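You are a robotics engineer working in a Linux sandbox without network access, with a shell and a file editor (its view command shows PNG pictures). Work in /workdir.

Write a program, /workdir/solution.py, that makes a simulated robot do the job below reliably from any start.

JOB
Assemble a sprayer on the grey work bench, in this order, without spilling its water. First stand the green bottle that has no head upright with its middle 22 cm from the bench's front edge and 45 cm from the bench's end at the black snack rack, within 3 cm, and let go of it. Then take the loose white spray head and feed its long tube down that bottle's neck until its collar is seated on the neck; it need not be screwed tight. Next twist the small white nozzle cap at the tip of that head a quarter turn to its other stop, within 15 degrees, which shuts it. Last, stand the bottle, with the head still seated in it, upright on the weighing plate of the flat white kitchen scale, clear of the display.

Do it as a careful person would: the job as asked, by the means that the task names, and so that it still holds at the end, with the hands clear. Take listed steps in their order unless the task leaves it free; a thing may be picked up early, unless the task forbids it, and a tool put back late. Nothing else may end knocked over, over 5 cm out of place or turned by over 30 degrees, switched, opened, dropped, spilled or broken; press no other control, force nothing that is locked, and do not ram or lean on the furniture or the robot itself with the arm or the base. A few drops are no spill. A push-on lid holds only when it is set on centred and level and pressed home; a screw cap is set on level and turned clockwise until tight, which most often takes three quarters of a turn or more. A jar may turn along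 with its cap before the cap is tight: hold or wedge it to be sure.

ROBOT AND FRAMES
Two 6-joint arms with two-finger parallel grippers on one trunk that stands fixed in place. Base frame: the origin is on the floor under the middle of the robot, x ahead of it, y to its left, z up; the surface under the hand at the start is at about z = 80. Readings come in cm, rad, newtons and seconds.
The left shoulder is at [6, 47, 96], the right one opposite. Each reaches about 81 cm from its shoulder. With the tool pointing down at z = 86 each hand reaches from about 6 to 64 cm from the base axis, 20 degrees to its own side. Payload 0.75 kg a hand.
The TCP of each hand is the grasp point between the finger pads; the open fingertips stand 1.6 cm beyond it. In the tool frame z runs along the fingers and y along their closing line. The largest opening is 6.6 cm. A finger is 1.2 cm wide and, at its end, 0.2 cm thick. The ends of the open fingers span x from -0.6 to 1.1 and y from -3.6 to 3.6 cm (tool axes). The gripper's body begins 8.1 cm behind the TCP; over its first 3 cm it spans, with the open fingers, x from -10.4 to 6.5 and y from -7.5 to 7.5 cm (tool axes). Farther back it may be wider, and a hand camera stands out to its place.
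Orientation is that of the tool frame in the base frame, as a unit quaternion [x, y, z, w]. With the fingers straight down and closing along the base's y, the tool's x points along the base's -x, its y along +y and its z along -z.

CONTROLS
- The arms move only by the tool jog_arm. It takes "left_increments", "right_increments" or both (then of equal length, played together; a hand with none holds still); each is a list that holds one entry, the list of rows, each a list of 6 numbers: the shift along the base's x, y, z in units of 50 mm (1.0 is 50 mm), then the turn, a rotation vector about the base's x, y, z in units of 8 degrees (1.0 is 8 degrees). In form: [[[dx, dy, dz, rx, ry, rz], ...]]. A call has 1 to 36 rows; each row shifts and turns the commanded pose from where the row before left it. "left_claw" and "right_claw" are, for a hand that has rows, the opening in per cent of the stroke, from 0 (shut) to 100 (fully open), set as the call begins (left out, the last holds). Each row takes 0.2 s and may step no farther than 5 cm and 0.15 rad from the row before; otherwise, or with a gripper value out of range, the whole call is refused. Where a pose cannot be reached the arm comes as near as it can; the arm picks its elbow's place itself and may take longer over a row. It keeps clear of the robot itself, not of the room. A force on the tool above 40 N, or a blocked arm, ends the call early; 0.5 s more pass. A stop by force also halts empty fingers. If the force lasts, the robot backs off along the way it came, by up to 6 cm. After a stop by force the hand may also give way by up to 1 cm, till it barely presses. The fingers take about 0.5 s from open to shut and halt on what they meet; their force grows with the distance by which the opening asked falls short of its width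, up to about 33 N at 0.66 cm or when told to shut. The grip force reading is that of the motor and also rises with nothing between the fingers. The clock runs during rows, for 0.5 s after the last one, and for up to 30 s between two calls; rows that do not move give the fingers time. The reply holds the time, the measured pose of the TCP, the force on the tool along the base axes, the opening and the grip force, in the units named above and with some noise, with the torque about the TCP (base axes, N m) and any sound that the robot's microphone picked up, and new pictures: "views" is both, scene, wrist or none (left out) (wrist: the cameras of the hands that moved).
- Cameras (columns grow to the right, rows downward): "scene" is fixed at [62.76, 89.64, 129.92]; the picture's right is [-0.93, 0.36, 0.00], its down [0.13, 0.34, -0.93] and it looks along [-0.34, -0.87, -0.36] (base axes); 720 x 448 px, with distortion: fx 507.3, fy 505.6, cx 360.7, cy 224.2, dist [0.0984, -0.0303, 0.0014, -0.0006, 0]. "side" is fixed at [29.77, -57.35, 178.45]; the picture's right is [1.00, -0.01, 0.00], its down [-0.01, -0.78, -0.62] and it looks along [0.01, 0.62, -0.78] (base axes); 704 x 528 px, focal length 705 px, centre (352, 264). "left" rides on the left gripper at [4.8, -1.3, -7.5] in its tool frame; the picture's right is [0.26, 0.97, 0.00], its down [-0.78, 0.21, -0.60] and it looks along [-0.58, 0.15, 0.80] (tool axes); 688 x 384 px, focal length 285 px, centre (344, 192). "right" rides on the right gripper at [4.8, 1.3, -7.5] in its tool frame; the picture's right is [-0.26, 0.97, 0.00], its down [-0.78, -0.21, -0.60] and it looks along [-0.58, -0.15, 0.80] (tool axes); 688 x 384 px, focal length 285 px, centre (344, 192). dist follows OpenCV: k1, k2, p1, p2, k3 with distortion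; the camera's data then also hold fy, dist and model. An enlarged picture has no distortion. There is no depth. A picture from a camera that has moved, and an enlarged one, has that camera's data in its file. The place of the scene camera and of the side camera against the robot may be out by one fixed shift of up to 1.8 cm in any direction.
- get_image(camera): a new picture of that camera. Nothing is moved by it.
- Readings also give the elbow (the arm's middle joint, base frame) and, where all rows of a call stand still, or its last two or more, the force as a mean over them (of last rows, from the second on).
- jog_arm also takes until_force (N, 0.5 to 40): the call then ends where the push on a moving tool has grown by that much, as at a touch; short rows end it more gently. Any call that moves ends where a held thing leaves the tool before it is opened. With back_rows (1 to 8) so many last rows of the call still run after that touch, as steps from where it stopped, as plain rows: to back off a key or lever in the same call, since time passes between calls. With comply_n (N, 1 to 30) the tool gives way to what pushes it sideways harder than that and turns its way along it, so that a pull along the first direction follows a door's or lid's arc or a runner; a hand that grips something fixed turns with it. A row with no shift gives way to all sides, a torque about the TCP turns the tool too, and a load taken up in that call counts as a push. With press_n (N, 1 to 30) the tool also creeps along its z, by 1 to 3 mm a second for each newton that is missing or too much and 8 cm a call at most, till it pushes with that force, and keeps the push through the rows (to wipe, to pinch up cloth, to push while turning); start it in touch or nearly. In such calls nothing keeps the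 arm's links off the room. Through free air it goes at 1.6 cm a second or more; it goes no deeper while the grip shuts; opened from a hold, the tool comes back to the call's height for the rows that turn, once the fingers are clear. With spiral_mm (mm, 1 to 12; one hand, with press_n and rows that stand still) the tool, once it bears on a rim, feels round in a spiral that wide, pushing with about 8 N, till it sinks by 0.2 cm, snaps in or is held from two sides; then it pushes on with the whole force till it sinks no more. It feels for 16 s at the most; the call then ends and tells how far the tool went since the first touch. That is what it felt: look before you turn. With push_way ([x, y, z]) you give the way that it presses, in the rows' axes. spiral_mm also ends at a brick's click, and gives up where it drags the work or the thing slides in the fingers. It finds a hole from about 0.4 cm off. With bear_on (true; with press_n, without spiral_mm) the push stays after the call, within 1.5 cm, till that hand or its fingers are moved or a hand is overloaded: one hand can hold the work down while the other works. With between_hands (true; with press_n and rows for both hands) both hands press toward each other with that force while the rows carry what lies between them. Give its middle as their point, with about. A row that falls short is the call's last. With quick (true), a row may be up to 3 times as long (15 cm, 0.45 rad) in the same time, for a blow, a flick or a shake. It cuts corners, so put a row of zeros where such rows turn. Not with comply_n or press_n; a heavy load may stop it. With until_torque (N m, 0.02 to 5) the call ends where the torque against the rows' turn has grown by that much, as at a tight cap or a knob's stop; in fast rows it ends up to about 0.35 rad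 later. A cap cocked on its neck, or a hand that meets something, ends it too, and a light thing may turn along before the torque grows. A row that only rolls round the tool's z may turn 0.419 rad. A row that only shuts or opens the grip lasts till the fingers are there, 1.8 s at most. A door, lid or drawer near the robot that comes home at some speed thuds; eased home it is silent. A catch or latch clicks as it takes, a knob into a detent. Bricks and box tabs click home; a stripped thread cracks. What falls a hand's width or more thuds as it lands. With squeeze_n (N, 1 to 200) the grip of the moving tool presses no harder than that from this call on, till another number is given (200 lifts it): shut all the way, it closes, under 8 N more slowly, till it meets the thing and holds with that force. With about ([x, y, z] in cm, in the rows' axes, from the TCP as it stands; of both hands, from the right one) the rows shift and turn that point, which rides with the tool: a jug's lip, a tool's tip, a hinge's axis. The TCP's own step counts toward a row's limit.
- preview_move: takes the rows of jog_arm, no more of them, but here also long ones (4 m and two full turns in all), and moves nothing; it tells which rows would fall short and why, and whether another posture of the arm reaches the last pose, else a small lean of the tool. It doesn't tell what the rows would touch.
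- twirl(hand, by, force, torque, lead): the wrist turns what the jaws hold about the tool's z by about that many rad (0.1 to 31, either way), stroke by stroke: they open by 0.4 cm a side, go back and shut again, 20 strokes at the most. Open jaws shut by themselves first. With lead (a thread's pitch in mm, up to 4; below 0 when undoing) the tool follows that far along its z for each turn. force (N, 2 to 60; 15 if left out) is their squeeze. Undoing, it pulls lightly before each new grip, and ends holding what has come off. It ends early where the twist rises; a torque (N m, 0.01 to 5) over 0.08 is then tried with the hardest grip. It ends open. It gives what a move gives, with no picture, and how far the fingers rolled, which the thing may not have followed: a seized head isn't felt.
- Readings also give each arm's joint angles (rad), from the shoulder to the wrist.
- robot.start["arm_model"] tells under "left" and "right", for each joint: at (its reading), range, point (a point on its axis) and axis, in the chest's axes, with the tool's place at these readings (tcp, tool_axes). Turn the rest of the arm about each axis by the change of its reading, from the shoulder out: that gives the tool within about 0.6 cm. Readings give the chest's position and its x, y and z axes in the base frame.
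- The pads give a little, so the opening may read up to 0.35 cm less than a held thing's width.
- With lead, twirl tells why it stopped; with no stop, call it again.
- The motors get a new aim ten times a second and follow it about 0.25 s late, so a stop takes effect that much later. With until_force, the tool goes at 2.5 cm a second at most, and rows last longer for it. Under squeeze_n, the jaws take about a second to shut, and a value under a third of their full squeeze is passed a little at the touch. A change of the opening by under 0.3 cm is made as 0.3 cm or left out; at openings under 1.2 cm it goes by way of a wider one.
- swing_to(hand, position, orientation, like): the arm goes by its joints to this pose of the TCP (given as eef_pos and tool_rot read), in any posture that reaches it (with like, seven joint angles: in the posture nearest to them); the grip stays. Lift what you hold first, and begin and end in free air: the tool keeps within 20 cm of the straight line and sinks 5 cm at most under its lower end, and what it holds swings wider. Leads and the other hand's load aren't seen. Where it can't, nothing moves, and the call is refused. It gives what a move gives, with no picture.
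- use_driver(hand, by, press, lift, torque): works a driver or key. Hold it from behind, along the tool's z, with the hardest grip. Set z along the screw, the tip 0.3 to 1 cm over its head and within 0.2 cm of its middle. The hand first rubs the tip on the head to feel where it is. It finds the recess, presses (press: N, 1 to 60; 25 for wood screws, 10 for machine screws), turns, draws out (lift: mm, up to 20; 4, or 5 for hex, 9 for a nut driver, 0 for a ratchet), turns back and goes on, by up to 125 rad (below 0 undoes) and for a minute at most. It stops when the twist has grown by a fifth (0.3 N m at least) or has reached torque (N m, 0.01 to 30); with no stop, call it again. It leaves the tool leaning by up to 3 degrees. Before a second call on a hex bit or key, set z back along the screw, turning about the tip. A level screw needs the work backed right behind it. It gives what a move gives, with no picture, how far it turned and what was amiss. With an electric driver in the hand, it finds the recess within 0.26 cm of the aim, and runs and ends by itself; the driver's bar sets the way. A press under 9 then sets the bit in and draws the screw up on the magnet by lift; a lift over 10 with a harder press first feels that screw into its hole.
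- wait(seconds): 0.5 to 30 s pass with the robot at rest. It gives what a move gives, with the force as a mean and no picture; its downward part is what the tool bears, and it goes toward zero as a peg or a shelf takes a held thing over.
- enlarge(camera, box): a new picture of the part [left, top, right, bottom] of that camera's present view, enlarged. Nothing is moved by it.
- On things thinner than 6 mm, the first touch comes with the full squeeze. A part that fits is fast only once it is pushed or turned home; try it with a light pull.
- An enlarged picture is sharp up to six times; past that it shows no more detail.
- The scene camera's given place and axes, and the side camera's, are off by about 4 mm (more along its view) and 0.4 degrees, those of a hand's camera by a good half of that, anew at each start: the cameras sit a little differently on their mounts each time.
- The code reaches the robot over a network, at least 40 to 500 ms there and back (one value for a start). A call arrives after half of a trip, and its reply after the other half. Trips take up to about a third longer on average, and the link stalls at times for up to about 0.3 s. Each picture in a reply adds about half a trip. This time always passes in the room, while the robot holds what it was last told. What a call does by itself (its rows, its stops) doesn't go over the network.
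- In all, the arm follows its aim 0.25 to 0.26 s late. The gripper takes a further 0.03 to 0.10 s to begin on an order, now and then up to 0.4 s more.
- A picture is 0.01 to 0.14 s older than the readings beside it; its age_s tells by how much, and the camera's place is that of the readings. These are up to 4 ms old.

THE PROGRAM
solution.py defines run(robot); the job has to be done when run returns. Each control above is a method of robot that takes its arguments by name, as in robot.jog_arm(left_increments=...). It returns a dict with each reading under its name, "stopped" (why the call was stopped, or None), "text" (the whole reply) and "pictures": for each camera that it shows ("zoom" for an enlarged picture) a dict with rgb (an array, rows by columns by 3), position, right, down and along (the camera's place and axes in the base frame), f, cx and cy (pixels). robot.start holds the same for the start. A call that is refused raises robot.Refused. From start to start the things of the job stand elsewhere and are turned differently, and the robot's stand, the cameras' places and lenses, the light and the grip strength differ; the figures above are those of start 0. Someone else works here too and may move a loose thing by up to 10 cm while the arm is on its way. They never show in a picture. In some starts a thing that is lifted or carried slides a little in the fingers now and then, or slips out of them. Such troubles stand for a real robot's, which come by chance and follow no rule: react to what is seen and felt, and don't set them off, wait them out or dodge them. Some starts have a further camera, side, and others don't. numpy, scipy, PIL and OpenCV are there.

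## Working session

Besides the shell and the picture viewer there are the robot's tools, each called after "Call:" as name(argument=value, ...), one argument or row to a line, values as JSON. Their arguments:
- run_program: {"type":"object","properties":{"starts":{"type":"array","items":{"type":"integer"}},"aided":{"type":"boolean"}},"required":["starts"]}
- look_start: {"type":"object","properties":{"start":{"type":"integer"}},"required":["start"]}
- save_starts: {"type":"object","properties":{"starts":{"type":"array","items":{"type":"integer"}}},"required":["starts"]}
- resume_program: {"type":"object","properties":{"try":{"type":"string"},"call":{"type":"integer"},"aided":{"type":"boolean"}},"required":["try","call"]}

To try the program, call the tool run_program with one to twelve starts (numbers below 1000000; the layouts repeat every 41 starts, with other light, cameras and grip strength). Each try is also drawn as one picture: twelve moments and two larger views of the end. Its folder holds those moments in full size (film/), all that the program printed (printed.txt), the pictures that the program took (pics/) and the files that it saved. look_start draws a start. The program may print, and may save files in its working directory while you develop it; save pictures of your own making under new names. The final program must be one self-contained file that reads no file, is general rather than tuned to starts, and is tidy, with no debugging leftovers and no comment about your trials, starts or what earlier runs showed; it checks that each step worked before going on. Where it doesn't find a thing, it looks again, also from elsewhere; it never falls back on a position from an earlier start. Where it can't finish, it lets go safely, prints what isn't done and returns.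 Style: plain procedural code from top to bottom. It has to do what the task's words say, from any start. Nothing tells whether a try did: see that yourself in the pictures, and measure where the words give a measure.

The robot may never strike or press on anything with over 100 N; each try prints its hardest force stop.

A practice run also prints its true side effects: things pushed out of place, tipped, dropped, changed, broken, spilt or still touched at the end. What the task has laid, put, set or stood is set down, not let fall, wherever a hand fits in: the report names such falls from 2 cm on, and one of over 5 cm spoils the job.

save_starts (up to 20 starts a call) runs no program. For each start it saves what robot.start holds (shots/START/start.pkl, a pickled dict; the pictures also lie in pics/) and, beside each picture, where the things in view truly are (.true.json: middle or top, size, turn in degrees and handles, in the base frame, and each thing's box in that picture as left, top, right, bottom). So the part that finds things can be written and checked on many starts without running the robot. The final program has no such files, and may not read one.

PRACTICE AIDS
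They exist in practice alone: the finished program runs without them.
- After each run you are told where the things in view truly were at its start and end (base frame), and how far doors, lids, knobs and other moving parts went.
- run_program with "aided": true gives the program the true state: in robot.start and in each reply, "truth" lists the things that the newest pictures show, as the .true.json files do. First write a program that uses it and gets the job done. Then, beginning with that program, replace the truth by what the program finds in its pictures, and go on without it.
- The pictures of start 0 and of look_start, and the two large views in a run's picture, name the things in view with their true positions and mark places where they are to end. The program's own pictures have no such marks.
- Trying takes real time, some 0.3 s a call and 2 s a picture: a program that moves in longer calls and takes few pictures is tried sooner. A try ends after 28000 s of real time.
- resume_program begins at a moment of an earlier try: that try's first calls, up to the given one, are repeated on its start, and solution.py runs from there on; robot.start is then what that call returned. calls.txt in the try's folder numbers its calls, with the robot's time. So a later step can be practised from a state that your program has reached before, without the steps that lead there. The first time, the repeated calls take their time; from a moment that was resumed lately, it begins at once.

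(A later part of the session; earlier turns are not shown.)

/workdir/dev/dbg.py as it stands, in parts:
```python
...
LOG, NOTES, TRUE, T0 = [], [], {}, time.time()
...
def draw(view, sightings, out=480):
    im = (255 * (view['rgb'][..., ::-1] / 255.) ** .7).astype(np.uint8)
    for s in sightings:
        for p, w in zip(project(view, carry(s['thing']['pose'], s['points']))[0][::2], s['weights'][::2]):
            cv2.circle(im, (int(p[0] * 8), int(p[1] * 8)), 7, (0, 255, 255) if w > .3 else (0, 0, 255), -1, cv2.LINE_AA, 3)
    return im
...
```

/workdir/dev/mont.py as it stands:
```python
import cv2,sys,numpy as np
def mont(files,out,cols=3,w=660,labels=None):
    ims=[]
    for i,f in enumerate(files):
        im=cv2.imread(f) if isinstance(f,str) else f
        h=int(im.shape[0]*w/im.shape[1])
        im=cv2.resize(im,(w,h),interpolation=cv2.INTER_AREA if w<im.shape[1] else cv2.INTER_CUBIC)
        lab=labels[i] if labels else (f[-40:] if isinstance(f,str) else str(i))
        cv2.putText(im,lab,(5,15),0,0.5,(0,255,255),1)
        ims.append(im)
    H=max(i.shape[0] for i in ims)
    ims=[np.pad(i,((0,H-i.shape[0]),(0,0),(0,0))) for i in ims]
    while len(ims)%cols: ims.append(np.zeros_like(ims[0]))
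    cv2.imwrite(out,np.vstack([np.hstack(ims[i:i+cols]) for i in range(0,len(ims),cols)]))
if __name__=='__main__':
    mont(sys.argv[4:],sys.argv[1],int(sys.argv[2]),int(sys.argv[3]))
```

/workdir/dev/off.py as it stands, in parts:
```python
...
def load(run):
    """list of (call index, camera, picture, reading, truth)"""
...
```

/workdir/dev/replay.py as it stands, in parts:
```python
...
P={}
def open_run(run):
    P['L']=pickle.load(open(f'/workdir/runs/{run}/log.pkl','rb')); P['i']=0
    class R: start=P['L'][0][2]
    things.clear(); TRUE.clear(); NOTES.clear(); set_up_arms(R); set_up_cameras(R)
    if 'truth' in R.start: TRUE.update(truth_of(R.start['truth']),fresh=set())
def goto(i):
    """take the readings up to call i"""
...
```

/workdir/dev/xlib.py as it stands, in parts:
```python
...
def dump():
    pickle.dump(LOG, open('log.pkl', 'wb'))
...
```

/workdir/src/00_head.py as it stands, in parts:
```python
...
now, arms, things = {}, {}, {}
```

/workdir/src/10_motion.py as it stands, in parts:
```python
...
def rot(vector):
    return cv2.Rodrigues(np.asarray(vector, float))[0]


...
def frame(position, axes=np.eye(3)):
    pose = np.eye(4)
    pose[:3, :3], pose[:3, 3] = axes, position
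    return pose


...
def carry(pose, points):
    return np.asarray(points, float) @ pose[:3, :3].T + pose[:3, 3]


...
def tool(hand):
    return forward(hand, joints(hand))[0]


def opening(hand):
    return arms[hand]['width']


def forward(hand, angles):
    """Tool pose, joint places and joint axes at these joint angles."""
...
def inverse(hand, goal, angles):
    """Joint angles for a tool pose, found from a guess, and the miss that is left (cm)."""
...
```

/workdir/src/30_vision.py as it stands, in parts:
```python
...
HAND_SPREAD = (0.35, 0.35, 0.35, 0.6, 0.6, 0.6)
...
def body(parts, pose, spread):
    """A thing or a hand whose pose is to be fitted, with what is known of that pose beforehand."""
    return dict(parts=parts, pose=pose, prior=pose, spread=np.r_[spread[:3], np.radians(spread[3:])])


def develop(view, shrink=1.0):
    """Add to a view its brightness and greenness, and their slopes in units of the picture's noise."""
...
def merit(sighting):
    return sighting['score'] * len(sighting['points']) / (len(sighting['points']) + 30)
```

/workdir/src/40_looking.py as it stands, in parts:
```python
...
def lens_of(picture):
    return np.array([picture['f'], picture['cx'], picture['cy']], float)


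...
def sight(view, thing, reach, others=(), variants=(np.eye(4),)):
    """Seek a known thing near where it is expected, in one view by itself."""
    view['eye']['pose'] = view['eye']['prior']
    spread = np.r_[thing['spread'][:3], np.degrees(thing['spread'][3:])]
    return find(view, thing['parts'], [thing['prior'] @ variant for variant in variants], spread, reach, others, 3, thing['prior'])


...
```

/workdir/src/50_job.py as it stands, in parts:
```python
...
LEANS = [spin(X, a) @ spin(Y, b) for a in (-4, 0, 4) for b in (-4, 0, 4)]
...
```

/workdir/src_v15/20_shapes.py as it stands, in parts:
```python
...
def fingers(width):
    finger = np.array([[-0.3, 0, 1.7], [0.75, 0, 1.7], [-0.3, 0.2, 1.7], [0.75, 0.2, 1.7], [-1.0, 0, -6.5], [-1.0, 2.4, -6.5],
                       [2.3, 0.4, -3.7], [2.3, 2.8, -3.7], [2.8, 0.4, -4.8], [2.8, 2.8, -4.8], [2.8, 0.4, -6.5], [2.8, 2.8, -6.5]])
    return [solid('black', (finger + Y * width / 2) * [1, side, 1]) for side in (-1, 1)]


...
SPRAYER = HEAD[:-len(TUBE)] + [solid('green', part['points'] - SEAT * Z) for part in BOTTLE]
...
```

```bash
cd /workdir && cat > dev/t17.py <<'EOF'
import sys
exec(open('/workdir/dev/replay.py').read())
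run,a,b=sys.argv[1],int(sys.argv[2]),int(sys.argv[3]); hand=sys.argv[4] if len(sys.argv)>4 else 'right'
open_run(run)
for i in range(a,b+1):
    goto(i); n,k,r=P['L'][i]
    if hand+'_eef_pos' not in r: print(i,n,k.get('camera')); continue
    rows=np.array(k.get(hand+'_increments',[[[0]*6]])[0])
    print(i,n,'rows',len(rows),(rows.sum(0)*[5,5,5,8,8,8]).round(1),k.get(hand+'_claw',''),'pos',r[hand+'_eef_pos'],'F',r[hand+'_contact_force'],'T',r[hand+'_wrist_torque'],'w',r[hand+'_gripper_width'],'gf',r[hand+'_grip_force'],'|',TRUE['bottle'][:3,3],TRUE['tilt'],r['stopped'] or '')
EOF
python3 dev/t17.py 017_start37 136 147; python3 dev/t17.py 017_start37 162 169;  python3 dev/t17.py 017_start4 134 143
```

```text
136 get_image right
137 jog_arm rows 4 [ 1.1  3.5 -1.8 -0.6  0.5  0.2]  pos [54.03, 5.27, 94.24] F [-14.1, -14.2, 3.8] T [0.09, 0.23, 0.37] w 5.6 gf 0.2 | [54.3  5.6 80. ] 0 
138 jog_arm rows 3 [ 0.2 -0.6  1.8  0.7 -1.  -0.1]  pos [54.02, 5.06, 93.83] F [14.9, 12.5, -6.3] T [0.01, 0.07, 0.13] w 5.6 gf 0.1 | [54.3  5.6 80. ] 0 
139 jog_arm rows 3 [-0.1  0.3  1.   0.7 -0.9  0.3]  pos [54.03, 5.07, 93.87] F [4.3, 3.3, -7.3] T [-0.07, 0.01, 0.18] w 5.6 gf 0.0 | [54.3  5.6 80. ] 0 
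140 jog_arm rows 3 [ 0.   0.   0.6  0.3 -0.6  0. ]  pos [54.18, 5.15, 94.24] F [0.0, 0.0, -7.7] T [0.08, -0.04, -0.26] w 5.6 gf 0.0 | [54.3  5.6 80. ] 0 
141 jog_arm rows 6 [0. 0. 0. 0. 0. 0.] 0.0 pos [54.19, 5.15, 94.29] F [1.0, -0.8, -0.8] T [-0.04, 0.03, 0.08] w 3.18 gf 25.1 | [54.2  5.7 80.1] 1 
142 jog_arm rows 6 [-0.1 -0.1  2.  -0.8  0.8  0.2]  pos [54.13, 5.17, 95.77] F [0.2, 1.3, -10.7] T [0.11, -0.08, -0.35] w 3.36 gf 24.0 | [54.3  5.  80.4] 7 
143 swing_to rows 1 [0 0 0 0 0 0]  pos [54.11, 5.17, 95.77] F [2.8, 2.7, -10.1] T [0.12, -0.13, -0.27] w 3.31 gf 25.1 | [54.3  5.  80.4] 8 
144 get_image left
145 jog_arm rows 8 [ 0.1 -0.1 -6.5 -2.7  2.3 -0.4]  pos [54.31, 5.32, 95.7] F [3.6, 2.3, 10.6] T [-0.03, 0.27, 0.36] w 3.3 gf 24.5 | [54.4  5.1 80.4] 8 
146 jog_arm rows 3 [0. 0. 0. 0. 0. 0.] 83.33333333333334 pos [54.33, 5.27, 95.68] F [-7.0, -5.7, -0.9] T [0.08, -0.16, -0.46] w 5.5 gf 0.0 | [54.7  4.7 80.3] 6 
147 jog_arm rows 10 [-3.8 -7.3 21.5  2.3 -2.7  0.4]  pos [50.86, -1.65, 112.32] F [-0.8, 1.5, -8.2] T [0.25, -0.19, -0.3] w 5.5 gf 0.0 | [54.1  3.9 80. ] 0 
162 jog_arm rows 4 [ 1.5  3.4 -1.5  0.1 -0.  -0.2]  pos [53.76, 3.54, 94.39] F [-14.0, -13.4, 3.5] T [0.11, 0.17, 0.29] w 5.6 gf 0.0 | [54.1  3.9 80. ] 0 
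163 jog_arm rows 3 [ 0.2 -0.4  0.4 -0.1 -0.2 -0. ]  pos [53.96, 3.31, 94.37] F [0.2, 0.9, 1.4] T [-0.07, -0.15, -0.38] w 5.6 gf 0.0 | [54.1  3.9 80. ] 0 
164 jog_arm rows 6 [0. 0. 0. 0. 0. 0.] 0.0 pos [54.11, 3.2, 94.42] F [3.3, 2.6, 0.5] T [0.01, 0.02, -0.15] w 3.22 gf 25.0 | [54.1  3.8 80.1] 1 
165 jog_arm rows 6 [-0.2  0.1  4.2  1.1 -0.6  0.4]  pos [53.98, 3.21, 94.8] F [1.1, 0.1, -10.9] T [0.06, -0.15, -0.41] w 3.22 gf 25.2 | [53.8  3.6 80.4] 2 
166 swing_to rows 1 [0 0 0 0 0 0]  pos [53.96, 3.23, 94.81] F [1.3, 0.6, -11.5] T [0.05, -0.2, -0.37] w 3.22 gf 24.9 | [53.7  3.7 80.4] 2 
167 get_image left
168 jog_arm rows 5 [ 0.1 -0.2 -6.  -3.1  2.6 -0.5]  pos [54.11, 3.28, 94.43] F [-13.9, -10.4, 9.1] T [-0.06, -0.03, -0.04] w 3.22 gf 24.5 | [53.9  3.7 80.1] 2 
169 jog_arm rows 3 [0. 0. 0. 0. 0. 0.] 82.12121212121212 pos [54.11, 3.27, 94.44] F [-1.0, -0.3, 0.9] T [-0.04, -0.23, -0.35] w 5.42 gf 0.1 | [53.9  3.5 80. ] 0 
134 jog_arm rows 3 [0. 0. 0. 0. 0. 0.] 84.84848484848484 pos [41.16, -0.86, 98.93] F [1.9, 2.0, 5.6] T [-0.13, -0.06, -0.03] w 5.6 gf 0.0 | [44.7  6.4 80. ] 0 
135 jog_arm rows 4 [ 2.9  2.  -3.  -2.1 -2.4 -5.6]  pos [43.83, 0.97, 95.22] F [-8.8, -12.5, 3.9] T [0.13, 0.0, 0.35] w 5.6 gf 0.1 | [44.7  6.4 80. ] 0 
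136 get_image right
137 jog_arm rows 3 [ 1.2  3.5 -1.2  0.1  0.2  0. ]  pos [45.04, 4.39, 93.86] F [-10.1, -13.4, 3.7] T [0.24, 0.12, 0.28] w 5.6 gf 0.0 | [44.7  6.4 80. ] 0 
138 jog_arm rows 6 [0. 0. 0. 0. 0. 0.] 0.0 pos [45.06, 4.44, 93.87] F [-10.8, -10.1, 4.7] T [-0.16, -0.17, -0.36] w 3.23 gf 24.6 | [44.8  6.4 80. ] 0 
139 jog_arm rows 6 [-0.1 -0.   5.6  1.9 -1.9  0.2]  pos [45.1, 4.55, 96.65] F [-1.7, -0.5, -0.6] T [0.01, 0.0, -0.13] w 0.0 gf 19.2 | [45.   7.1 80.4] 7 stopped in row 6 (right hand): the held thing left the tool; the commanded pose is now the measured one
140 jog_arm rows 3 [0. 0. 0. 0. 0. 0.] 33.333333333333336 pos [45.1, 4.54, 96.63] F [-1.0, -0.5, -0.2] T [0.01, -0.01, -0.16] w 2.2 gf 0.2 | [45.5  7.  80.4] 8 
141 jog_arm rows 9 [-3.  -6.9 19.8  3.4 -2.3  0.7]  pos [42.72, -1.9, 115.07] F [-1.0, 0.9, -9.4] T [0.19, -0.1, -0.27] w 2.2 gf 0.0 | [45.3  2.9 80. ] 0 
142 jog_arm rows 3 [0. 0. 0. 0. 0. 0.] 100.0 pos [42.68, -1.94, 115.06] F [-1.9, 2.1, -8.0] T [0.04, -0.25, -0.25] w 6.58 gf 0.1 | [45.3  2.9 80. ] 0 
143 swing_to rows 1 [0 0 0 0 0 0]  pos [42.69, -1.95, 115.1] F [-1.2, 1.5, -7.7] T [0.02, -0.27, -0.22] w 6.58 gf 0.0 | [45.3  2.9 80. ] 0 
```

```bash
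cd /workdir && cat > dev/t18.py <<'EOF'
import sys
exec(open('/workdir/dev/replay.py').read())
hand='right'
for run in sys.argv[1:]:
    open_run(run); cmd=None; held=False; out=[]
    for i in range(1,len(P['L'])):
        goto(i); n,k,r=P['L'][i]
        if n=='swing_to' and k['hand']==hand: cmd=frame(k['position'],Rotation.from_quat(k['orientation']).as_matrix())
        if n=='jog_arm' and hand+'_increments' in k and cmd is not None:
            for row in k[hand+'_increments'][0]:
                cmd=frame(cmd[:3,3]+5*np.array(row[:3]),rot(np.radians(8)*np.array(row[3:]))@cmd[:3,:3])
            if r['stopped'] or any('out of reach' in x for x in r): cmd=forward(hand,arms[hand]['read'])[0]
            q=inverse(hand,cmd,arms[hand]['read'])[0]
            if 3<opening(hand)<3.5:
                rows=np.array(k[hand+'_increments'][0])
                print(run,i,(rows.sum(0)*[5,5,5,8,8,8]).round(1)[:3],'lead',((q-arms[hand]['read'])*1000).round(),'dq',((arms[hand]['read']-last)*1000).round(),'z %.2f'%r[hand+'_eef_pos'][2],'true',TRUE['bottle'][:3,3],TRUE['tilt'],'w',opening(hand),'Fz',r[hand+'_contact_force'][2])
        last=arms[hand]['read']
EOF
python3 dev/t18.py 017_start8 017_start22 017_start0 017_start37 017_start4 | sed 's/  */ /g; s/017_start//'
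```

```text
8 84 [0. 0. 0.] lead [ 2. -8. -10. 12. -1. -6.] dq [ 2. 0. -1. -2. -7. 3.] z 93.49 true [49.4 5.2 80. ] 0 w 3.22 Fz 3.2
8 126 [0. 0. 0.] lead [ 2. -11. -7. 4. -0. -1.] dq [-0. 2. -4. -2. 2. 1.] z 93.54 true [49.7 5.1 80. ] 0 w 3.25 Fz 1.9
8 127 [-0.1 -0. 5.5] lead [ 0. -64. -13. 8. 1. -0.] dq [ 1. -17. -35. -68. 29. 96.] z 95.19 true [49.4 4.9 81.6] 2 w 3.25 Fz -11.4
8 130 [ 18.5 -22.2 -2.2] lead [ -3. -8. -25. 3. 4. 13.] dq [-417. 15. -59. -25. -6. 38.] z 96.29 true [ 68.1 -16.6 82.3] 2 w 3.25 Fz -1.5
8 131 [0.1 0.1 2.1] lead [ -1. -30. -11. 18. -3. -10.] dq [ 0. -1. -28. -18. 3. 10.] z 97.29 true [ 68.6 -16.6 83.3] 2 w 3.25 Fz -4.1
8 132 [-0.3 -0.1 -1. ] lead [ -1. -33. -7. 10. -1. 3.] dq [ -0. 2. 17. -10. 1. -3.] z 96.36 true [ 68.2 -16.9 82.4] 1 w 3.25 Fz -2.2
8 133 [0.2 0.3 0.9] lead [ 2. -29. -9. 16. 0. -10.] dq [ 2. -2. -26. -16. -1. 10.] z 97.35 true [ 68.7 -16.8 83.4] 2 w 3.25 Fz -3.6
8 134 [-0.2 -0.3 -0.9] lead [ -1. -34. 4. 6. -3. 2.] dq [ 0. 2. 7. -6. 3. -2.] z 96.82 true [ 68.4 -16.9 82.8] 2 w 3.25 Fz -0.1
8 137 [ 0.1 -0.1 -3.9] lead [ 1. -2. 20. -1. -11. -24.] dq [ -2. 16. 14. 43. -17. -43.] z 95.78 true [ 68.5 -17. 81.9] 1 w 3.25 Fz 10.4
22 72 [0. 0. 0.] lead [ -1. -9. -15. 11. 2. -11.] dq [-1. 4. -6. -5. -7. -2.] z 93.90 true [54.8 10.7 80.1] 1 w 3.24 Fz 4.3
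22 114 [0. 0. 0.] lead [ -2. -8. -18. 1. -4. -1.] dq [-0. 3. -7. 6. -2. -9.] z 93.86 true [54.8 10.7 80.1] 1 w 3.24 Fz 5.5
22 115 [-0.2 -0.1 6.3] lead [ -1. -64. -21. -2. -1. -5.] dq [ -1. -31. -15. 117. -15. -128.] z 95.77 true [54.8 10.6 82. ] 1 w 3.24 Fz -9.4
22 118 [ -8.7 -23.1 -2.7] lead [ -2. -48. -3. -6. 7. 2.] dq [ 74. -355. 642. 205. 874. 328.] z 96.22 true [ 47.8 -12.5 83.2] 2 w 3.24 Fz -8.4
22 121 [ 0.1 0.2 -4.6] lead [-2. 7. 3. 9. -8. 20.] dq [ 0. 33. 4. -22. -2. 40.] z 94.86 true [ 47.8 -12.4 81.9] 1 w 3.24 Fz 10.5
0 77 [0. 0. 0.] lead [ -2. -7. -17. -2. -1. 1.] dq [-0. 0. -0. -1. -1. -4.] z 94.14 true [47.9 10.7 80. ] 1 w 3.23 Fz 3.6
0 120 [0. 0. 0.] lead [ 3. -11. -11. -1. 1. 0.] dq [ -0. 1. 1. 19. -7. -14.] z 93.76 true [47.8 11.1 80. ] 1 w 3.24 Fz 2.8
0 121 [-0.1 -0.1 5. ] lead [ 3. -61. -18. 0. 0. 9.] dq [ 0. -15. -29. -141. 36. 150.] z 94.87 true [47.5 10.8 81.2] 1 w 3.24 Fz -10.2
0 124 [-0.1 -0.2 -6.4] lead [ 4. -4. 2. -12. -6. 11.] dq [ -2. 18. 20. 94. -20. -106.] z 93.54 true [47.6 10.8 80. ] 1 w 3.19 Fz 7.0
0 142 [0. 0. 0.] lead [ -0. -5. -19. 4. 3. -6.] dq [-0. 1. -2. -1. -0. 3.] z 93.82 true [47.4 10.8 80.1] 1 w 3.25 Fz 3.1
0 143 [-0.1 -0.1 5.5] lead [ -0. -60. -19. 6. 2. 0.] dq [ -0. -17. -37. -155. 33. 166.] z 95.39 true [47.3 10.7 81.6] 1 w 3.25 Fz -11.0
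0 146 [-0.1 -0.2 -7.3] lead [ 2. 3. 3. -5. -1. -2.] dq [ -2. 23. 25. 115. -28. -122.] z 93.62 true [47.5 10.6 80. ] 1 w 3.19 Fz 9.0
0 166 [0. 0. 0.] lead [ -0. -6. -16. 12. 2. -13.] dq [ 1. 0. -3. -12. -3. 14.] z 93.86 true [47.3 10.6 80.1] 1 w 3.21 Fz 3.1
0 167 [-0.1 -0.2 5.7] lead [ 0. -60. -18. 8. -2. -2.] dq [ -1. -21. -36. -155. 36. 167.] z 95.67 true [47.1 10.4 81.9] 2 w 3.21 Fz -10.8
0 170 [ -6. -22.9 -1.4] lead [ -0. -46. 9. 16. 3. -12.] dq [-318. -596. 965. 583. 219. -851.] z 97.31 true [ 41.8 -12.1 83.5] 2 w 3.21 Fz -6.3
0 171 [ 0.3 0.2 -2.1] lead [ 2. -9. -8. 7. -2. 0.] dq [-2. 14. 4. -7. 2. -0.] z 96.46 true [ 41.6 -12.3 82.6] 2 w 3.21 Fz 1.0
0 174 [-0.6 -0.2 -2.5] lead [ 1. 14. 13. 4. 4. -17.] dq [ 1. 19. 14. 67. 8. -77.] z 95.74 true [ 41.5 -12.4 82. ] 3 w 3.19 Fz 13.5
37 94 [0. 0. 0.] lead [ -1. -53. -8. -8. -0. 6.] dq [ 1. -3. 2. -3. 2. 4.] z 94.13 true [54.3 5.4 80.1] 2 w 3.11 Fz -2.2
37 141 [0. 0. 0.] lead [ 1. -58. -7. 13. 2. -9.] dq [ 1. -1. 3. 8. -4. -11.] z 94.29 true [54.2 5.7 80.1] 1 w 3.18 Fz -0.8
37 142 [-0.1 -0.1 2. ] lead [ 1. -65. -8. 6. 3. -2.] dq [ 0. -16. -36. -154. 32. 168.] z 95.77 true [54.3 5. 80.4] 7 w 3.36 Fz -10.7
37 145 [ 0.1 -0.1 -6.5] lead [ 3. 9. 20. 2. -14. -14.] dq [ -2. 8. 7. 101. -13. -103.] z 95.70 true [54.4 5.1 80.4] 8 w 3.3 Fz 10.6
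37 164 [0. 0. 0.] lead [ 3. -15. -13. -21. -1. 21.] dq [ -3. 0. 4. 29. -0. -25.] z 94.42 true [54.1 3.8 80.1] 1 w 3.22 Fz 0.5
37 165 [-0.2 0.1 4.2] lead [ 1. -62. -21. 5. 7. 3.] dq [ 1. -5. -29. -153. 20. 164.] z 94.80 true [53.8 3.6 80.4] 2 w 3.22 Fz -10.9
37 168 [ 0.1 -0.2 -6. ] lead [ 1. 3. 3. -0. -2. -5.] dq [ -0. 8. 6. 54. -12. -58.] z 94.43 true [53.9 3.7 80.1] 2 w 3.22 Fz 9.1
37 189 [0. 0. 0.] lead [ -1. -21. -9. 12. -0. -9.] dq [-3. 1. -5. -7. 3. 3.] z 94.75 true [54. 3.4 80.1] 2 w 3.22 Fz 0.5
37 190 [-0.2 0. 4.6] lead [ -1. -57. -32. -19. 14. 25.] dq [ 0. -21. -21. -131. 13. 145.] z 96.12 true [53.8 3.2 81.5] 3 w 3.22 Fz -10.5
37 193 [ 0.1 -0.3 -7. ] lead [ 1. 2. 7. -3. -7. -6.] dq [ -2. 22. 15. 106. -13. -111.] z 94.75 true [54. 3.2 80.2] 3 w 3.22 Fz 8.5
37 214 [0. 0. 0.] lead [ -2. -31. -16. -2. 1. 10.] dq [-0. 1. -2. 1. 2. -9.] z 94.63 true [54.1 2.9 80.1] 2 w 3.22 Fz 0.5
37 215 [-0.3 -0.1 4.8] lead [ -1. -53. -37. -13. 13. 22.] dq [ -0. -41. -15. -80. 15. 98.] z 97.13 true [54. 2.7 82.6] 2 w 3.22 Fz -11.4
37 218 [ 12.7 -19.8 -3.1] lead [ -1. -6. -33. -4. -2. 11.] dq [-320. -99. 179. 100. -129. -78.] z 97.27 true [ 66.3 -17. 82.8] 2 w 3.22 Fz -0.1
37 219 [-0.1 0.4 2.1] lead [ 1. -29. -23. 4. 1. 5.] dq [ 3. -1. -21. -4. -1. -5.] z 98.19 true [ 66.8 -16.7 83.8] 3 w 3.22 Fz -4.7
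37 220 [-0.6 -0.3 -1.7] lead [ 0. -31. -10. -10. 0. 21.] dq [ -0. 1. 26. 10. -0. -21.] z 97.05 true [ 66.3 -16.9 82.6] 3 w 3.22 Fz -1.4
37 221 [0.4 0.1 1.1] lead [ 0. -29. -20. 15. -0. -5.] dq [ -0. -0. -15. -15. 0. 5.] z 97.57 true [ 66.6 -16.9 83.2] 4 w 3.22 Fz -4.4
37 224 [-0.3 -0.3 -4.9] lead [ 0. 4. 10. 4. -6. -16.] dq [ -0. 17. 18. 79. -9. -83.] z 96.37 true [ 66.6 -17. 82. ] 3 w 3.22 Fz 10.4
4 74 [0. 0. 0.] lead [ 4. -14. -3. 11. -4. -4.] dq [ 1. 5. -8. -4. -2. 6.] z 94.45 true [44.5 6.5 80. ] 1 w 3.2 Fz 0.3
4 116 [0. 0. 0.] lead [ 1. -4. -12. 7. -2. -7.] dq [-0. 0. 1. 5. 1. -2.] z 94.10 true [44.6 6.5 80. ] 0 w 3.22 Fz 2.0
4 117 [-0.3 -0.1 5.5] lead [ -0. -63. -9. 15. 4. -7.] dq [ 1. -25. -32. -120. 14. 139.] z 95.85 true [44.5 6.3 81.7] 1 w 3.22 Fz -12.5
4 120 [ 0.2 -0.1 -6.8] lead [ 1. 5. 4. -5. -2. -1.] dq [ -1. 29. 17. 88. -15. -103.] z 94.15 true [44.8 6.5 80. ] 1 w 3.22 Fz 9.1
4 138 [0. 0. 0.] lead [ -1. -4. -16. -5. 4. 13.] dq [ 0. 2. -2. 4. 1. -12.] z 93.87 true [44.8 6.4 80. ] 0 w 3.23 Fz 4.7
4 162 [0. 0. 0.] lead [ 0. -47. -6. -1. 1. 6.] dq [ -0. 1. 0. 18. 2. -22.] z 93.96 true [45.4 2.9 80. ] 0 w 3.22 Fz -1.2
4 163 [0.2 0.1 3. ] lead [ -0. -52. -24. -10. 3. 15.] dq [ 1. -36. -22. -188. -14. 203.] z 95.93 true [45.3 2.6 81.8] 1 w 3.22 Fz -11.2
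4 166 [ -5.8 -20.2 -1.1] lead [ -4. -39. 2. 0. 8. -5.] dq [-367. -457. 651. 128. 326. -394.] z 97.41 true [ 40.4 -17.1 83.5] 1 w 3.22 Fz -8.0
4 167 [ 0.4 0.2 -1.6] lead [ -0. -2. -11. -1. 4. 6.] dq [-0. 8. 1. 1. -4. -6.] z 96.99 true [ 40.4 -17.3 83. ] 1 w 3.22 Fz 2.3
4 170 [-0.4 -0.1 -2.4] lead [ 3. 8. 5. -7. -5. -11.] dq [ -3. 40. 20. 99. 23. -112.] z 95.70 true [ 40.6 -17.2 81.8] 1 w 3.22 Fz 12.8
```

```bash
cd /workdir && cp solution.py dev/solution_017.py && grep -n "" runs/017_start4/calls.txt | sed -n '138,142p' | cut -c1-150; cat > solution.py <<'EOF'
import numpy as np, cv2, pickle
def shots(robot, tag, place):
    for cam in ('scene', 'side', 'left', 'right'):
        try:
            p = robot.get_image(camera=cam)['pictures'][cam]
        except robot.Refused:
            continue
        d = np.array(place) - p['position']; z = d @ p['along']
        u, v = p['f'] * (d @ p['right']) / z + p['cx'], p['f'] * (d @ p['down']) / z + p['cy']
        h, w = p['rgb'].shape[:2]; s = min(h / 2, max(40, p['f'] * 11 / z))
        if cam != 'right':
            u, v = np.clip(u, s, w - s), np.clip(v, s, h - s)
            p = robot.enlarge(camera=cam, box=[int(u - s), int(v - s), int(u + s), int(v + s)])['pictures']['zoom']
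        cv2.imwrite(f's_{tag}_{cam}.jpg', p['rgb'][..., ::-1])
def state(r, tag, out):
    for t in r.get('truth', []):
        if t['name'] == 'green spray bottle': out.append(f"{tag} {t['centre']} {t['tilt']} {r.get('right_eef_pos')} {r.get('right_gripper_width')} {r.get('right_contact_force')}")
def run(robot):
    out = []
    place = np.array(robot.start['right_eef_pos']) + [0, 1, 0]
    state(robot.start, 'start', out)
    state(robot.wait(seconds=2), 'wait', out)
    shots(robot, 'a', place)
    state(robot.jog_arm(right_increments=[[[0] * 6] * 5], right_claw=100), 'open', out)
    state(robot.wait(seconds=2), 'wait', out)
    shots(robot, 'b', place)
    open('notes.txt', 'w').write('\n'.join(out) + '\n')
EOF
```

```text
138:138 305.8 s jog_arm
139:139 308.2 s jog_arm
140:140 309.6 s jog_arm
141:141 312.1 s jog_arm
142:142 313.7 s jog_arm
```

Call:
resume_program(
  try="017_start4",
  call=139,
  aided=true,
)

```text
start 4: the program ran to its end; ended at 319 s after 17 calls; force stops 0; side effects: none; picture: runs/018_start4/film.png
truly, at the start (base frame, cm): green spray bottle middle [58.1, 11.1, 87.1], turned -116.0 degrees; strip for the arms' bases top [35.0, -24.0, 80.0], turned -90.0 degrees; hooded spray head middle [28.0, 35.4, 82.5], turned -90.0 degrees; green bottle's nozzle middle [28.0, 29.1, 89.6], turned to 90.0 degrees (shut 0.0, open 90.0); kitchen scale pan top [39.3, -17.0, 81.8], turned -90.0 degrees; trigger middle [28.0, 32.2, 87.8], turned to -0.0 degrees (shut 0.0, open 20.0); kitchen scale tare button middle [28.9, -22.5, 81.9], slid to -0.0 (shut 0.0, open 0.2); kitchen scale middle [37.5, -17.0, 80.9], turned -90.0 degrees
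truly, at the end (base frame, cm): green spray bottle middle [44.8, 5.9, 87.1], turned -129.0 degrees; strip for the arms' bases top [35.0, -24.0, 80.0], turned -90.0 degrees; hooded spray head middle [44.7, 6.6, 90.7], turned -80.0 degrees; green bottle's nozzle middle [43.8, 11.8, 98.7], turned to 0.0 degrees (shut 0.0, open 90.0); kitchen scale pan top [39.3, -17.0, 81.8], turned -90.0 degrees; trigger middle [44.0, 10.8, 95.2], turned to -0.0 degrees (shut 0.0, open 20.0); kitchen scale middle [37.5, -17.0, 80.9], turned -90.0 degrees; kitchen scale tare button middle [28.9, -22.5, 81.9], slid to -0.0 (shut 0.0, open 0.2); cleaning cloth middle [63.2, 36.3, 80.3], its own corners [[51.6, 47.1, 80.5], [52.2, 25.4, 80.3], [74.2, 25.9, 80.3], [73.6, 47.7, 80.3]], 100% lying open
truly, parts that move: green bottle's nozzle turns from 0 (shut) to 90 (open) degrees: 90 at the start, -0 to 90 on the way, 0 at the end; trigger turns from 0 (shut) to 20 (open) degrees: -0 at the start, -0 to -0 on the way, -0 at the end; kitchen scale tare button slides from 0 (shut) to 2 (open) mm: -0 at the start, -0 to -0 on the way, -0 at the end; trigger turns from 0 (shut) to 20 (open) degrees: -0 at the start, -0 to -0 on the way, -0 at the end; pink bottle's nozzle turns from 0 (shut) to 90 (open) degrees: 90 at the start, 90 to 90 on the way, 90 at the end; trigger turns from 0 (shut) to 20 (open) degrees: -0 at the start, -0 to -0 on the way, -0 at the end; clear bottle's nozzle turns from 0 (shut) to 90 (open) degrees: 90 at the start, 90 to 90 on the way, 90 at the end; trigger turns from 0 (shut) to 20 (open) degrees: -0 at the start, -0 to -0 on the way, -0 at the end
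```

Call:
resume_program(
  try="017_start37",
  call=142,
  aided=true,
)

```text
start 37: the program ran to its end; ended at 385 s after 17 calls; force stops 0; side effects: bench sprayer green/cap is still touched; picture: runs/019_start37/film.png
truly, at the start (base frame, cm): green spray bottle middle [68.6, 14.8, 87.1], turned 10.0 degrees; strip for the arms' bases top [45.0, -24.0, 80.0], turned -90.0 degrees; hooded spray head middle [53.3, 36.0, 82.5], turned -85.0 degrees; green bottle's nozzle middle [53.9, 29.7, 89.6], turned to 90.0 degrees (shut 0.0, open 90.0); kitchen scale pan top [66.0, -17.0, 81.8], turned -90.0 degrees; trigger middle [53.6, 32.8, 87.8], turned to -0.0 degrees (shut 0.0, open 20.0); kitchen scale tare button middle [55.6, -22.5, 81.9], slid to -0.0 (shut 0.0, open 0.2)
truly, at the end (base frame, cm): green spray bottle middle [54.8, 4.7, 87.4], turned 3.0 degrees; strip for the arms' bases top [45.0, -24.0, 80.0], turned -90.0 degrees; hooded spray head middle [54.3, 5.6, 90.9], turned -62.0 degrees; green bottle's nozzle middle [51.5, 10.9, 98.3], turned to 0.0 degrees (shut 0.0, open 90.0); kitchen scale pan top [66.0, -17.0, 81.8], turned -90.0 degrees; trigger middle [52.1, 9.8, 95.0], turned to -0.0 degrees (shut 0.0, open 20.0); kitchen scale middle [64.2, -17.0, 80.9], turned -90.0 degrees; kitchen scale tare button middle [55.6, -22.5, 81.9], slid to -0.0 (shut 0.0, open 0.2); cleaning cloth middle [73.2, 36.3, 80.3], its own corners [[61.6, 47.1, 80.5], [62.2, 25.4, 80.3], [84.2, 25.9, 80.3], [83.6, 47.6, 80.3]], 100% lying open; top black drawer unit drawer middle [61.4, 22.0, 57.1], slid to 0.0 (shut 0.0, open 48.5)
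truly, parts that move: green bottle's nozzle turns from 0 (shut) to 90 (open) degrees: 90 at the start, -0 to 90 on the way, 0 at the end; trigger turns from 0 (shut) to 20 (open) degrees: -0 at the start, -0 to -0 on the way, -0 at the end; kitchen scale tare button slides from 0 (shut) to 2 (open) mm: -0 at the start, -0 to -0 on the way, -0 at the end; trigger turns from 0 (shut) to 20 (open) degrees: -0 at the start, -0 to -0 on the way, -0 at the end; pink bottle's nozzle turns from 0 (shut) to 90 (open) degrees: 90 at the start, 90 to 90 on the way, 90 at the end; trigger turns from 0 (shut) to 20 (open) degrees: -0 at the start, -0 to -0 on the way, -0 at the end; clear bottle's nozzle turns from 0 (shut) to 90 (open) degrees: 90 at the start, 90 to 90 on the way, 90 at the end; trigger turns from 0 (shut) to 20 (open) degrees: -0 at the start, -0 to -0 on the way, -0 at the end
```

```bash
cd /workdir && cat runs/018_start4/notes.txt runs/019_start37/notes.txt; ls runs/018_start4 runs/019_start37; cat dev/mont.py
```

```text
start [45.0, 7.1, 87.5] 7 [45.09, 4.56, 96.67] 0.0 [-1.7, -0.8, -0.9]
wait [45.0, 7.2, 87.5] 7 [45.09, 4.56, 96.66] 0.0 [-1.8, -1.4, -1.1]
open [44.8, 5.9, 87.1] 0 [45.08, 4.54, 96.63] 6.6 [0.2, -0.3, -0.5]
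wait [44.8, 5.9, 87.1] 0 [45.08, 4.54, 96.63] 6.6 [-0.3, 0.1, -0.7]
start [54.3, 5.0, 87.5] 7 [54.13, 5.17, 95.76] 3.36 [0.6, 1.1, -11.0]
wait [54.3, 5.0, 87.5] 8 [54.12, 5.17, 95.76] 3.31 [2.5, 2.2, -9.9]
open [54.8, 4.7, 87.4] 5 [54.17, 5.17, 96.1] 6.6 [-0.3, 0.5, -8.7]
wait [54.8, 4.7, 87.4] 5 [54.17, 5.17, 96.11] 6.6 [0.1, -0.1, -8.3]
runs/018_start4:
calls.txt
film
film.png
notes.txt
pics
printed.txt
s_a_left.jpg
s_a_right.jpg
s_a_scene.jpg
s_a_side.jpg
s_b_left.jpg
s_b_right.jpg
s_b_scene.jpg
s_b_side.jpg
solution.py

runs/019_start37:
calls.txt
film
film.png
notes.txt
pics
printed.txt
s_a_left.jpg
s_a_right.jpg
s_a_scene.jpg
s_a_side.jpg
s_b_left.jpg
s_b_right.jpg
s_b_scene.jpg
s_b_side.jpg
solution.py
import cv2,sys,numpy as np
def mont(files,out,cols=3,w=660,labels=None):
    ims=[]
    for i,f in enumerate(files):
        im=cv2.imread(f) if isinstance(f,str) else f
        h=int(im.shape[0]*w/im.shape[1])
        im=cv2.resize(im,(w,h),interpolation=cv2.INTER_AREA if w<im.shape[1] else cv2.INTER_CUBIC)
        lab=labels[i] if labels else (f[-40:] if isinstance(f,str) else str(i))
        cv2.putText(im,lab,(5,15),0,0.5,(0,255,255),1)
        ims.append(im)
    H=max(i.shape[0] for i in ims)
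    ims=[np.pad(i,((0,H-i.shape[0]),(0,0),(0,0))) for i in ims]
    while len(ims)%cols: ims.append(np.zeros_like(ims[0]))
    cv2.imwrite(out,np.vstack([np.hstack(ims[i:i+cols]) for i in range(0,len(ims),cols)]))
if __name__=='__main__':
    mont(sys.argv[4:],sys.argv[1],int(sys.argv[2]),int(sys.argv[3]))
```

```bash
cd /workdir/runs && python3 ../dev/mont.py /tmp/m.jpg 4 400 018_start4/s_a_{scene,side,left,right}.jpg 019_start37/s_a_{scene,side,left,right}.jpg 019_start37/s_b_{scene,side,left,right}.jpg
```

```text
(no output)
```

View /tmp/m.jpg

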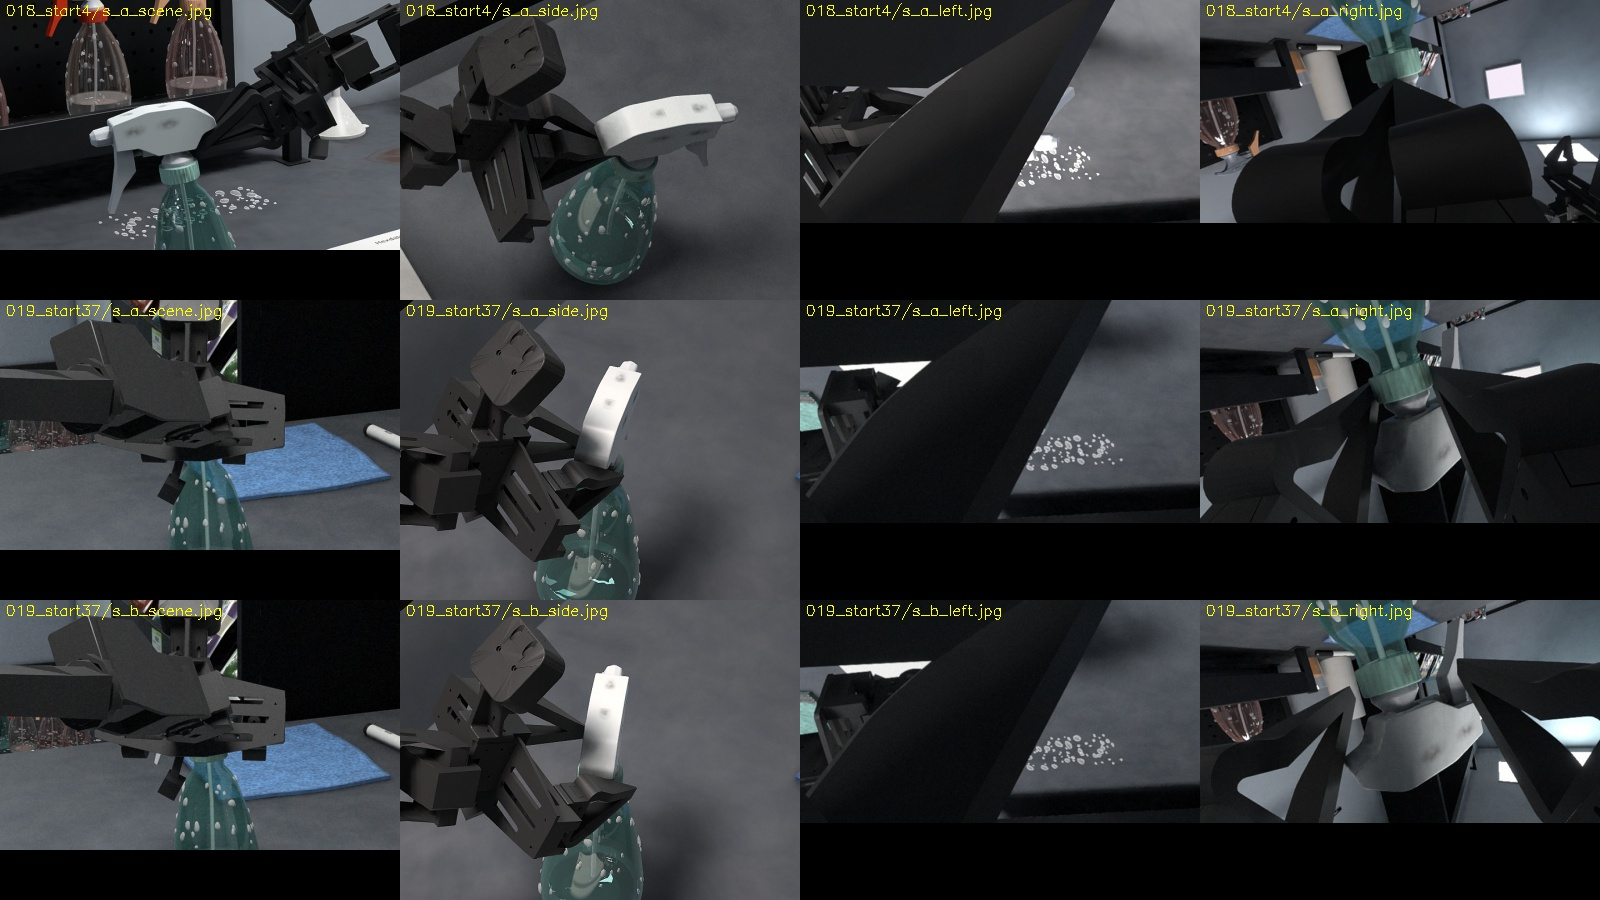

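```bash
cd /workdir && ls runs/019_start37/pics | head -30; cat > dev/t19.py <<'EOF'
exec(open('/workdir/dev/replay.py').read())
for run,res,i,j in (('017_start37','019_start37',142,136),('017_start4','018_start4',139,136)):
    open_run(run); goto(i)
    head=TRUE['head']
    f=sorted(glob.glob(f'/workdir/runs/{res}/pics/*right.png'))[0]
    d=json.load(open(f[:-4]+'.json')); print(f,list(d))
    rgb=cv2.imread(f)[...,::-1].copy()
    eye=dict(body(fingers(opening('right')),tool('right'),HAND_SPREAD))
    view=develop(dict(hand='right',eye=eye,rgb=rgb,lens=arms['right']['lens']))
    sp=body(SPRAYER,frame(tool('right')[:3,3]-[0,-.5,1.6],head[:3,:3]),(1,1,1,6,6,6))
    s=sight(view,sp,2,variants=LEANS)
    print(merit(s),len(s['points']),'collar middle in tool',carry(inv(view['eye']['pose'])@s['thing']['pose'],0.6*Z),'tool z in head',(inv(s['thing']['pose'])@view['eye']['pose'])[:3,2], 'tcp in head',(inv(s['thing']['pose'])@view['eye']['pose'])[:3,3])
    cv2.imwrite(f'/tmp/a{i}.jpg',draw(view,[s]))
mont(['/tmp/a142.jpg','/tmp/a139.jpg'],'/tmp/m.jpg',2,800)
EOF
python3 dev/t19.py
```

```text
173_scene.json
173_scene.png
174_zoom.json
174_zoom.png
175_side.json
175_side.png
176_zoom.json
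176_zoom.png
177_left.json
177_left.png
178_zoom.json
178_zoom.png
179_right.json
179_right.png
182_scene.json
182_scene.png
183_zoom.json
183_zoom.png
184_side.json
184_side.png
185_zoom.json
185_zoom.png
186_left.json
186_left.png
187_zoom.json
187_zoom.png
188_right.json
188_right.png
/workdir/runs/019_start37/pics/179_right.png ['position', 'right', 'down', 'along', 'f', 'cx', 'cy', 'age_s']
0.5964605336700326 143 collar middle in tool [0.85 0.3  1.08] tool z in head [ 0.72 -0.6  -0.35] tcp in head [-0.8   0.18  1.74]
/workdir/runs/018_start4/pics/175_right.png ['position', 'right', 'down', 'along', 'f', 'cx', 'cy', 'age_s']
0.49525088267081324 61 collar middle in tool [ 1.22 -0.05  2.77] tool z in head [ 0.94 -0.1  -0.34] tcp in head [-2.18  0.3   2.68]
```

```bash
cd /workdir && cat > dev/t20.py <<'EOF'
exec(open('/workdir/dev/replay.py').read())
ims=[];labs=[];data=[]
for s in (0,2,4,8,22,37):
    open_run(f'017_start{s}')
    idx=[i for i,(n,k,r) in enumerate(P['L']) if 'believed' in r]
    for m,i in enumerate(idx):
        goto(i); r=P['L'][i][2]; p=r['pictures']['zoom']
        data.append(dict(s=s,m=m,rgb=p['rgb'],lens=lens_of(p),believed=r['believed'],mount=arms['left']['mount'],balance=arms['left']['balance'],width=opening('left'),nozzle=TRUE['nozzle']))
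        if m in (0,3,5,6): ims.append(p['rgb'][...,::-1].copy()); labs.append(f"{s} {m} {TRUE['nozzle']} {p['rgb'].shape[:2]}")
pickle.dump(data,open('/workdir/dev/nozzles.pkl','wb'))
mont(ims,'/tmp/m.jpg',8,230,labs)
EOF
python3 dev/t20.py
```

```text
(no output)
```

View /tmp/m.jpg

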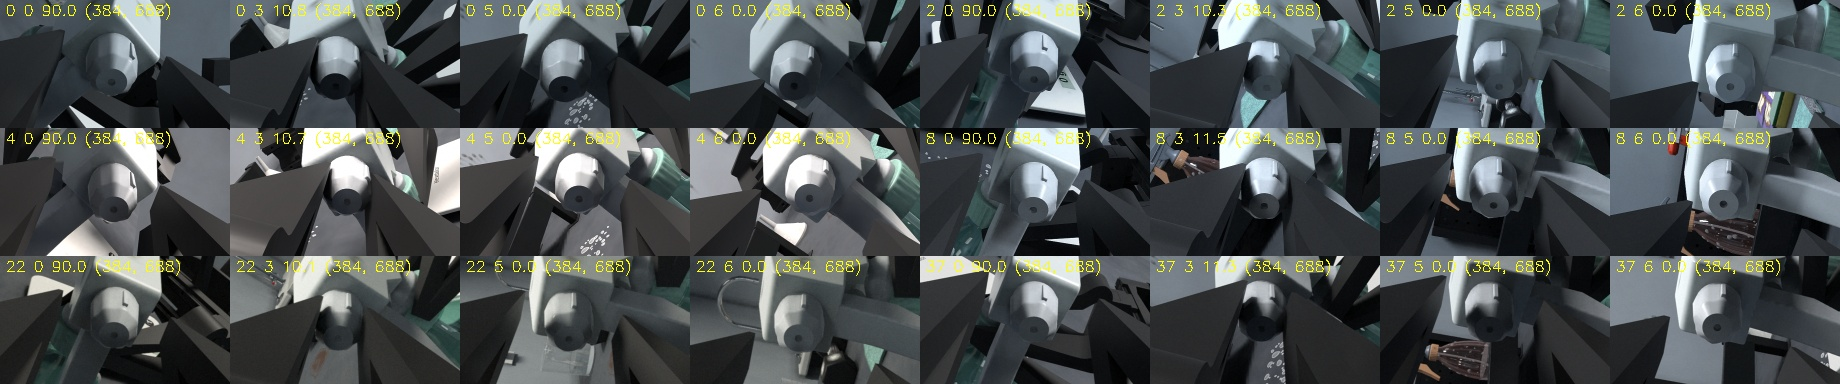

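```bash
cd /workdir && cat > dev/t21.py <<'EOF'
exec(open('/workdir/dev/replay.py').read())
D=pickle.load(open('/workdir/dev/nozzles.pkl','rb'))
ims=[];labs=[]
for d in D:
    if d['m'] in (0,5):
        ims.append((255*(d['rgb'][40:330,190:500,::-1]/255.)**.7).astype(np.uint8)); labs.append(f"{d['s']} {d['m']} {d['nozzle']} f={d['lens'][0]:.0f}")
mont(ims,'/tmp/m.jpg',4,400,labs)
EOF
python3 dev/t21.py
```

```text
(no output)
```

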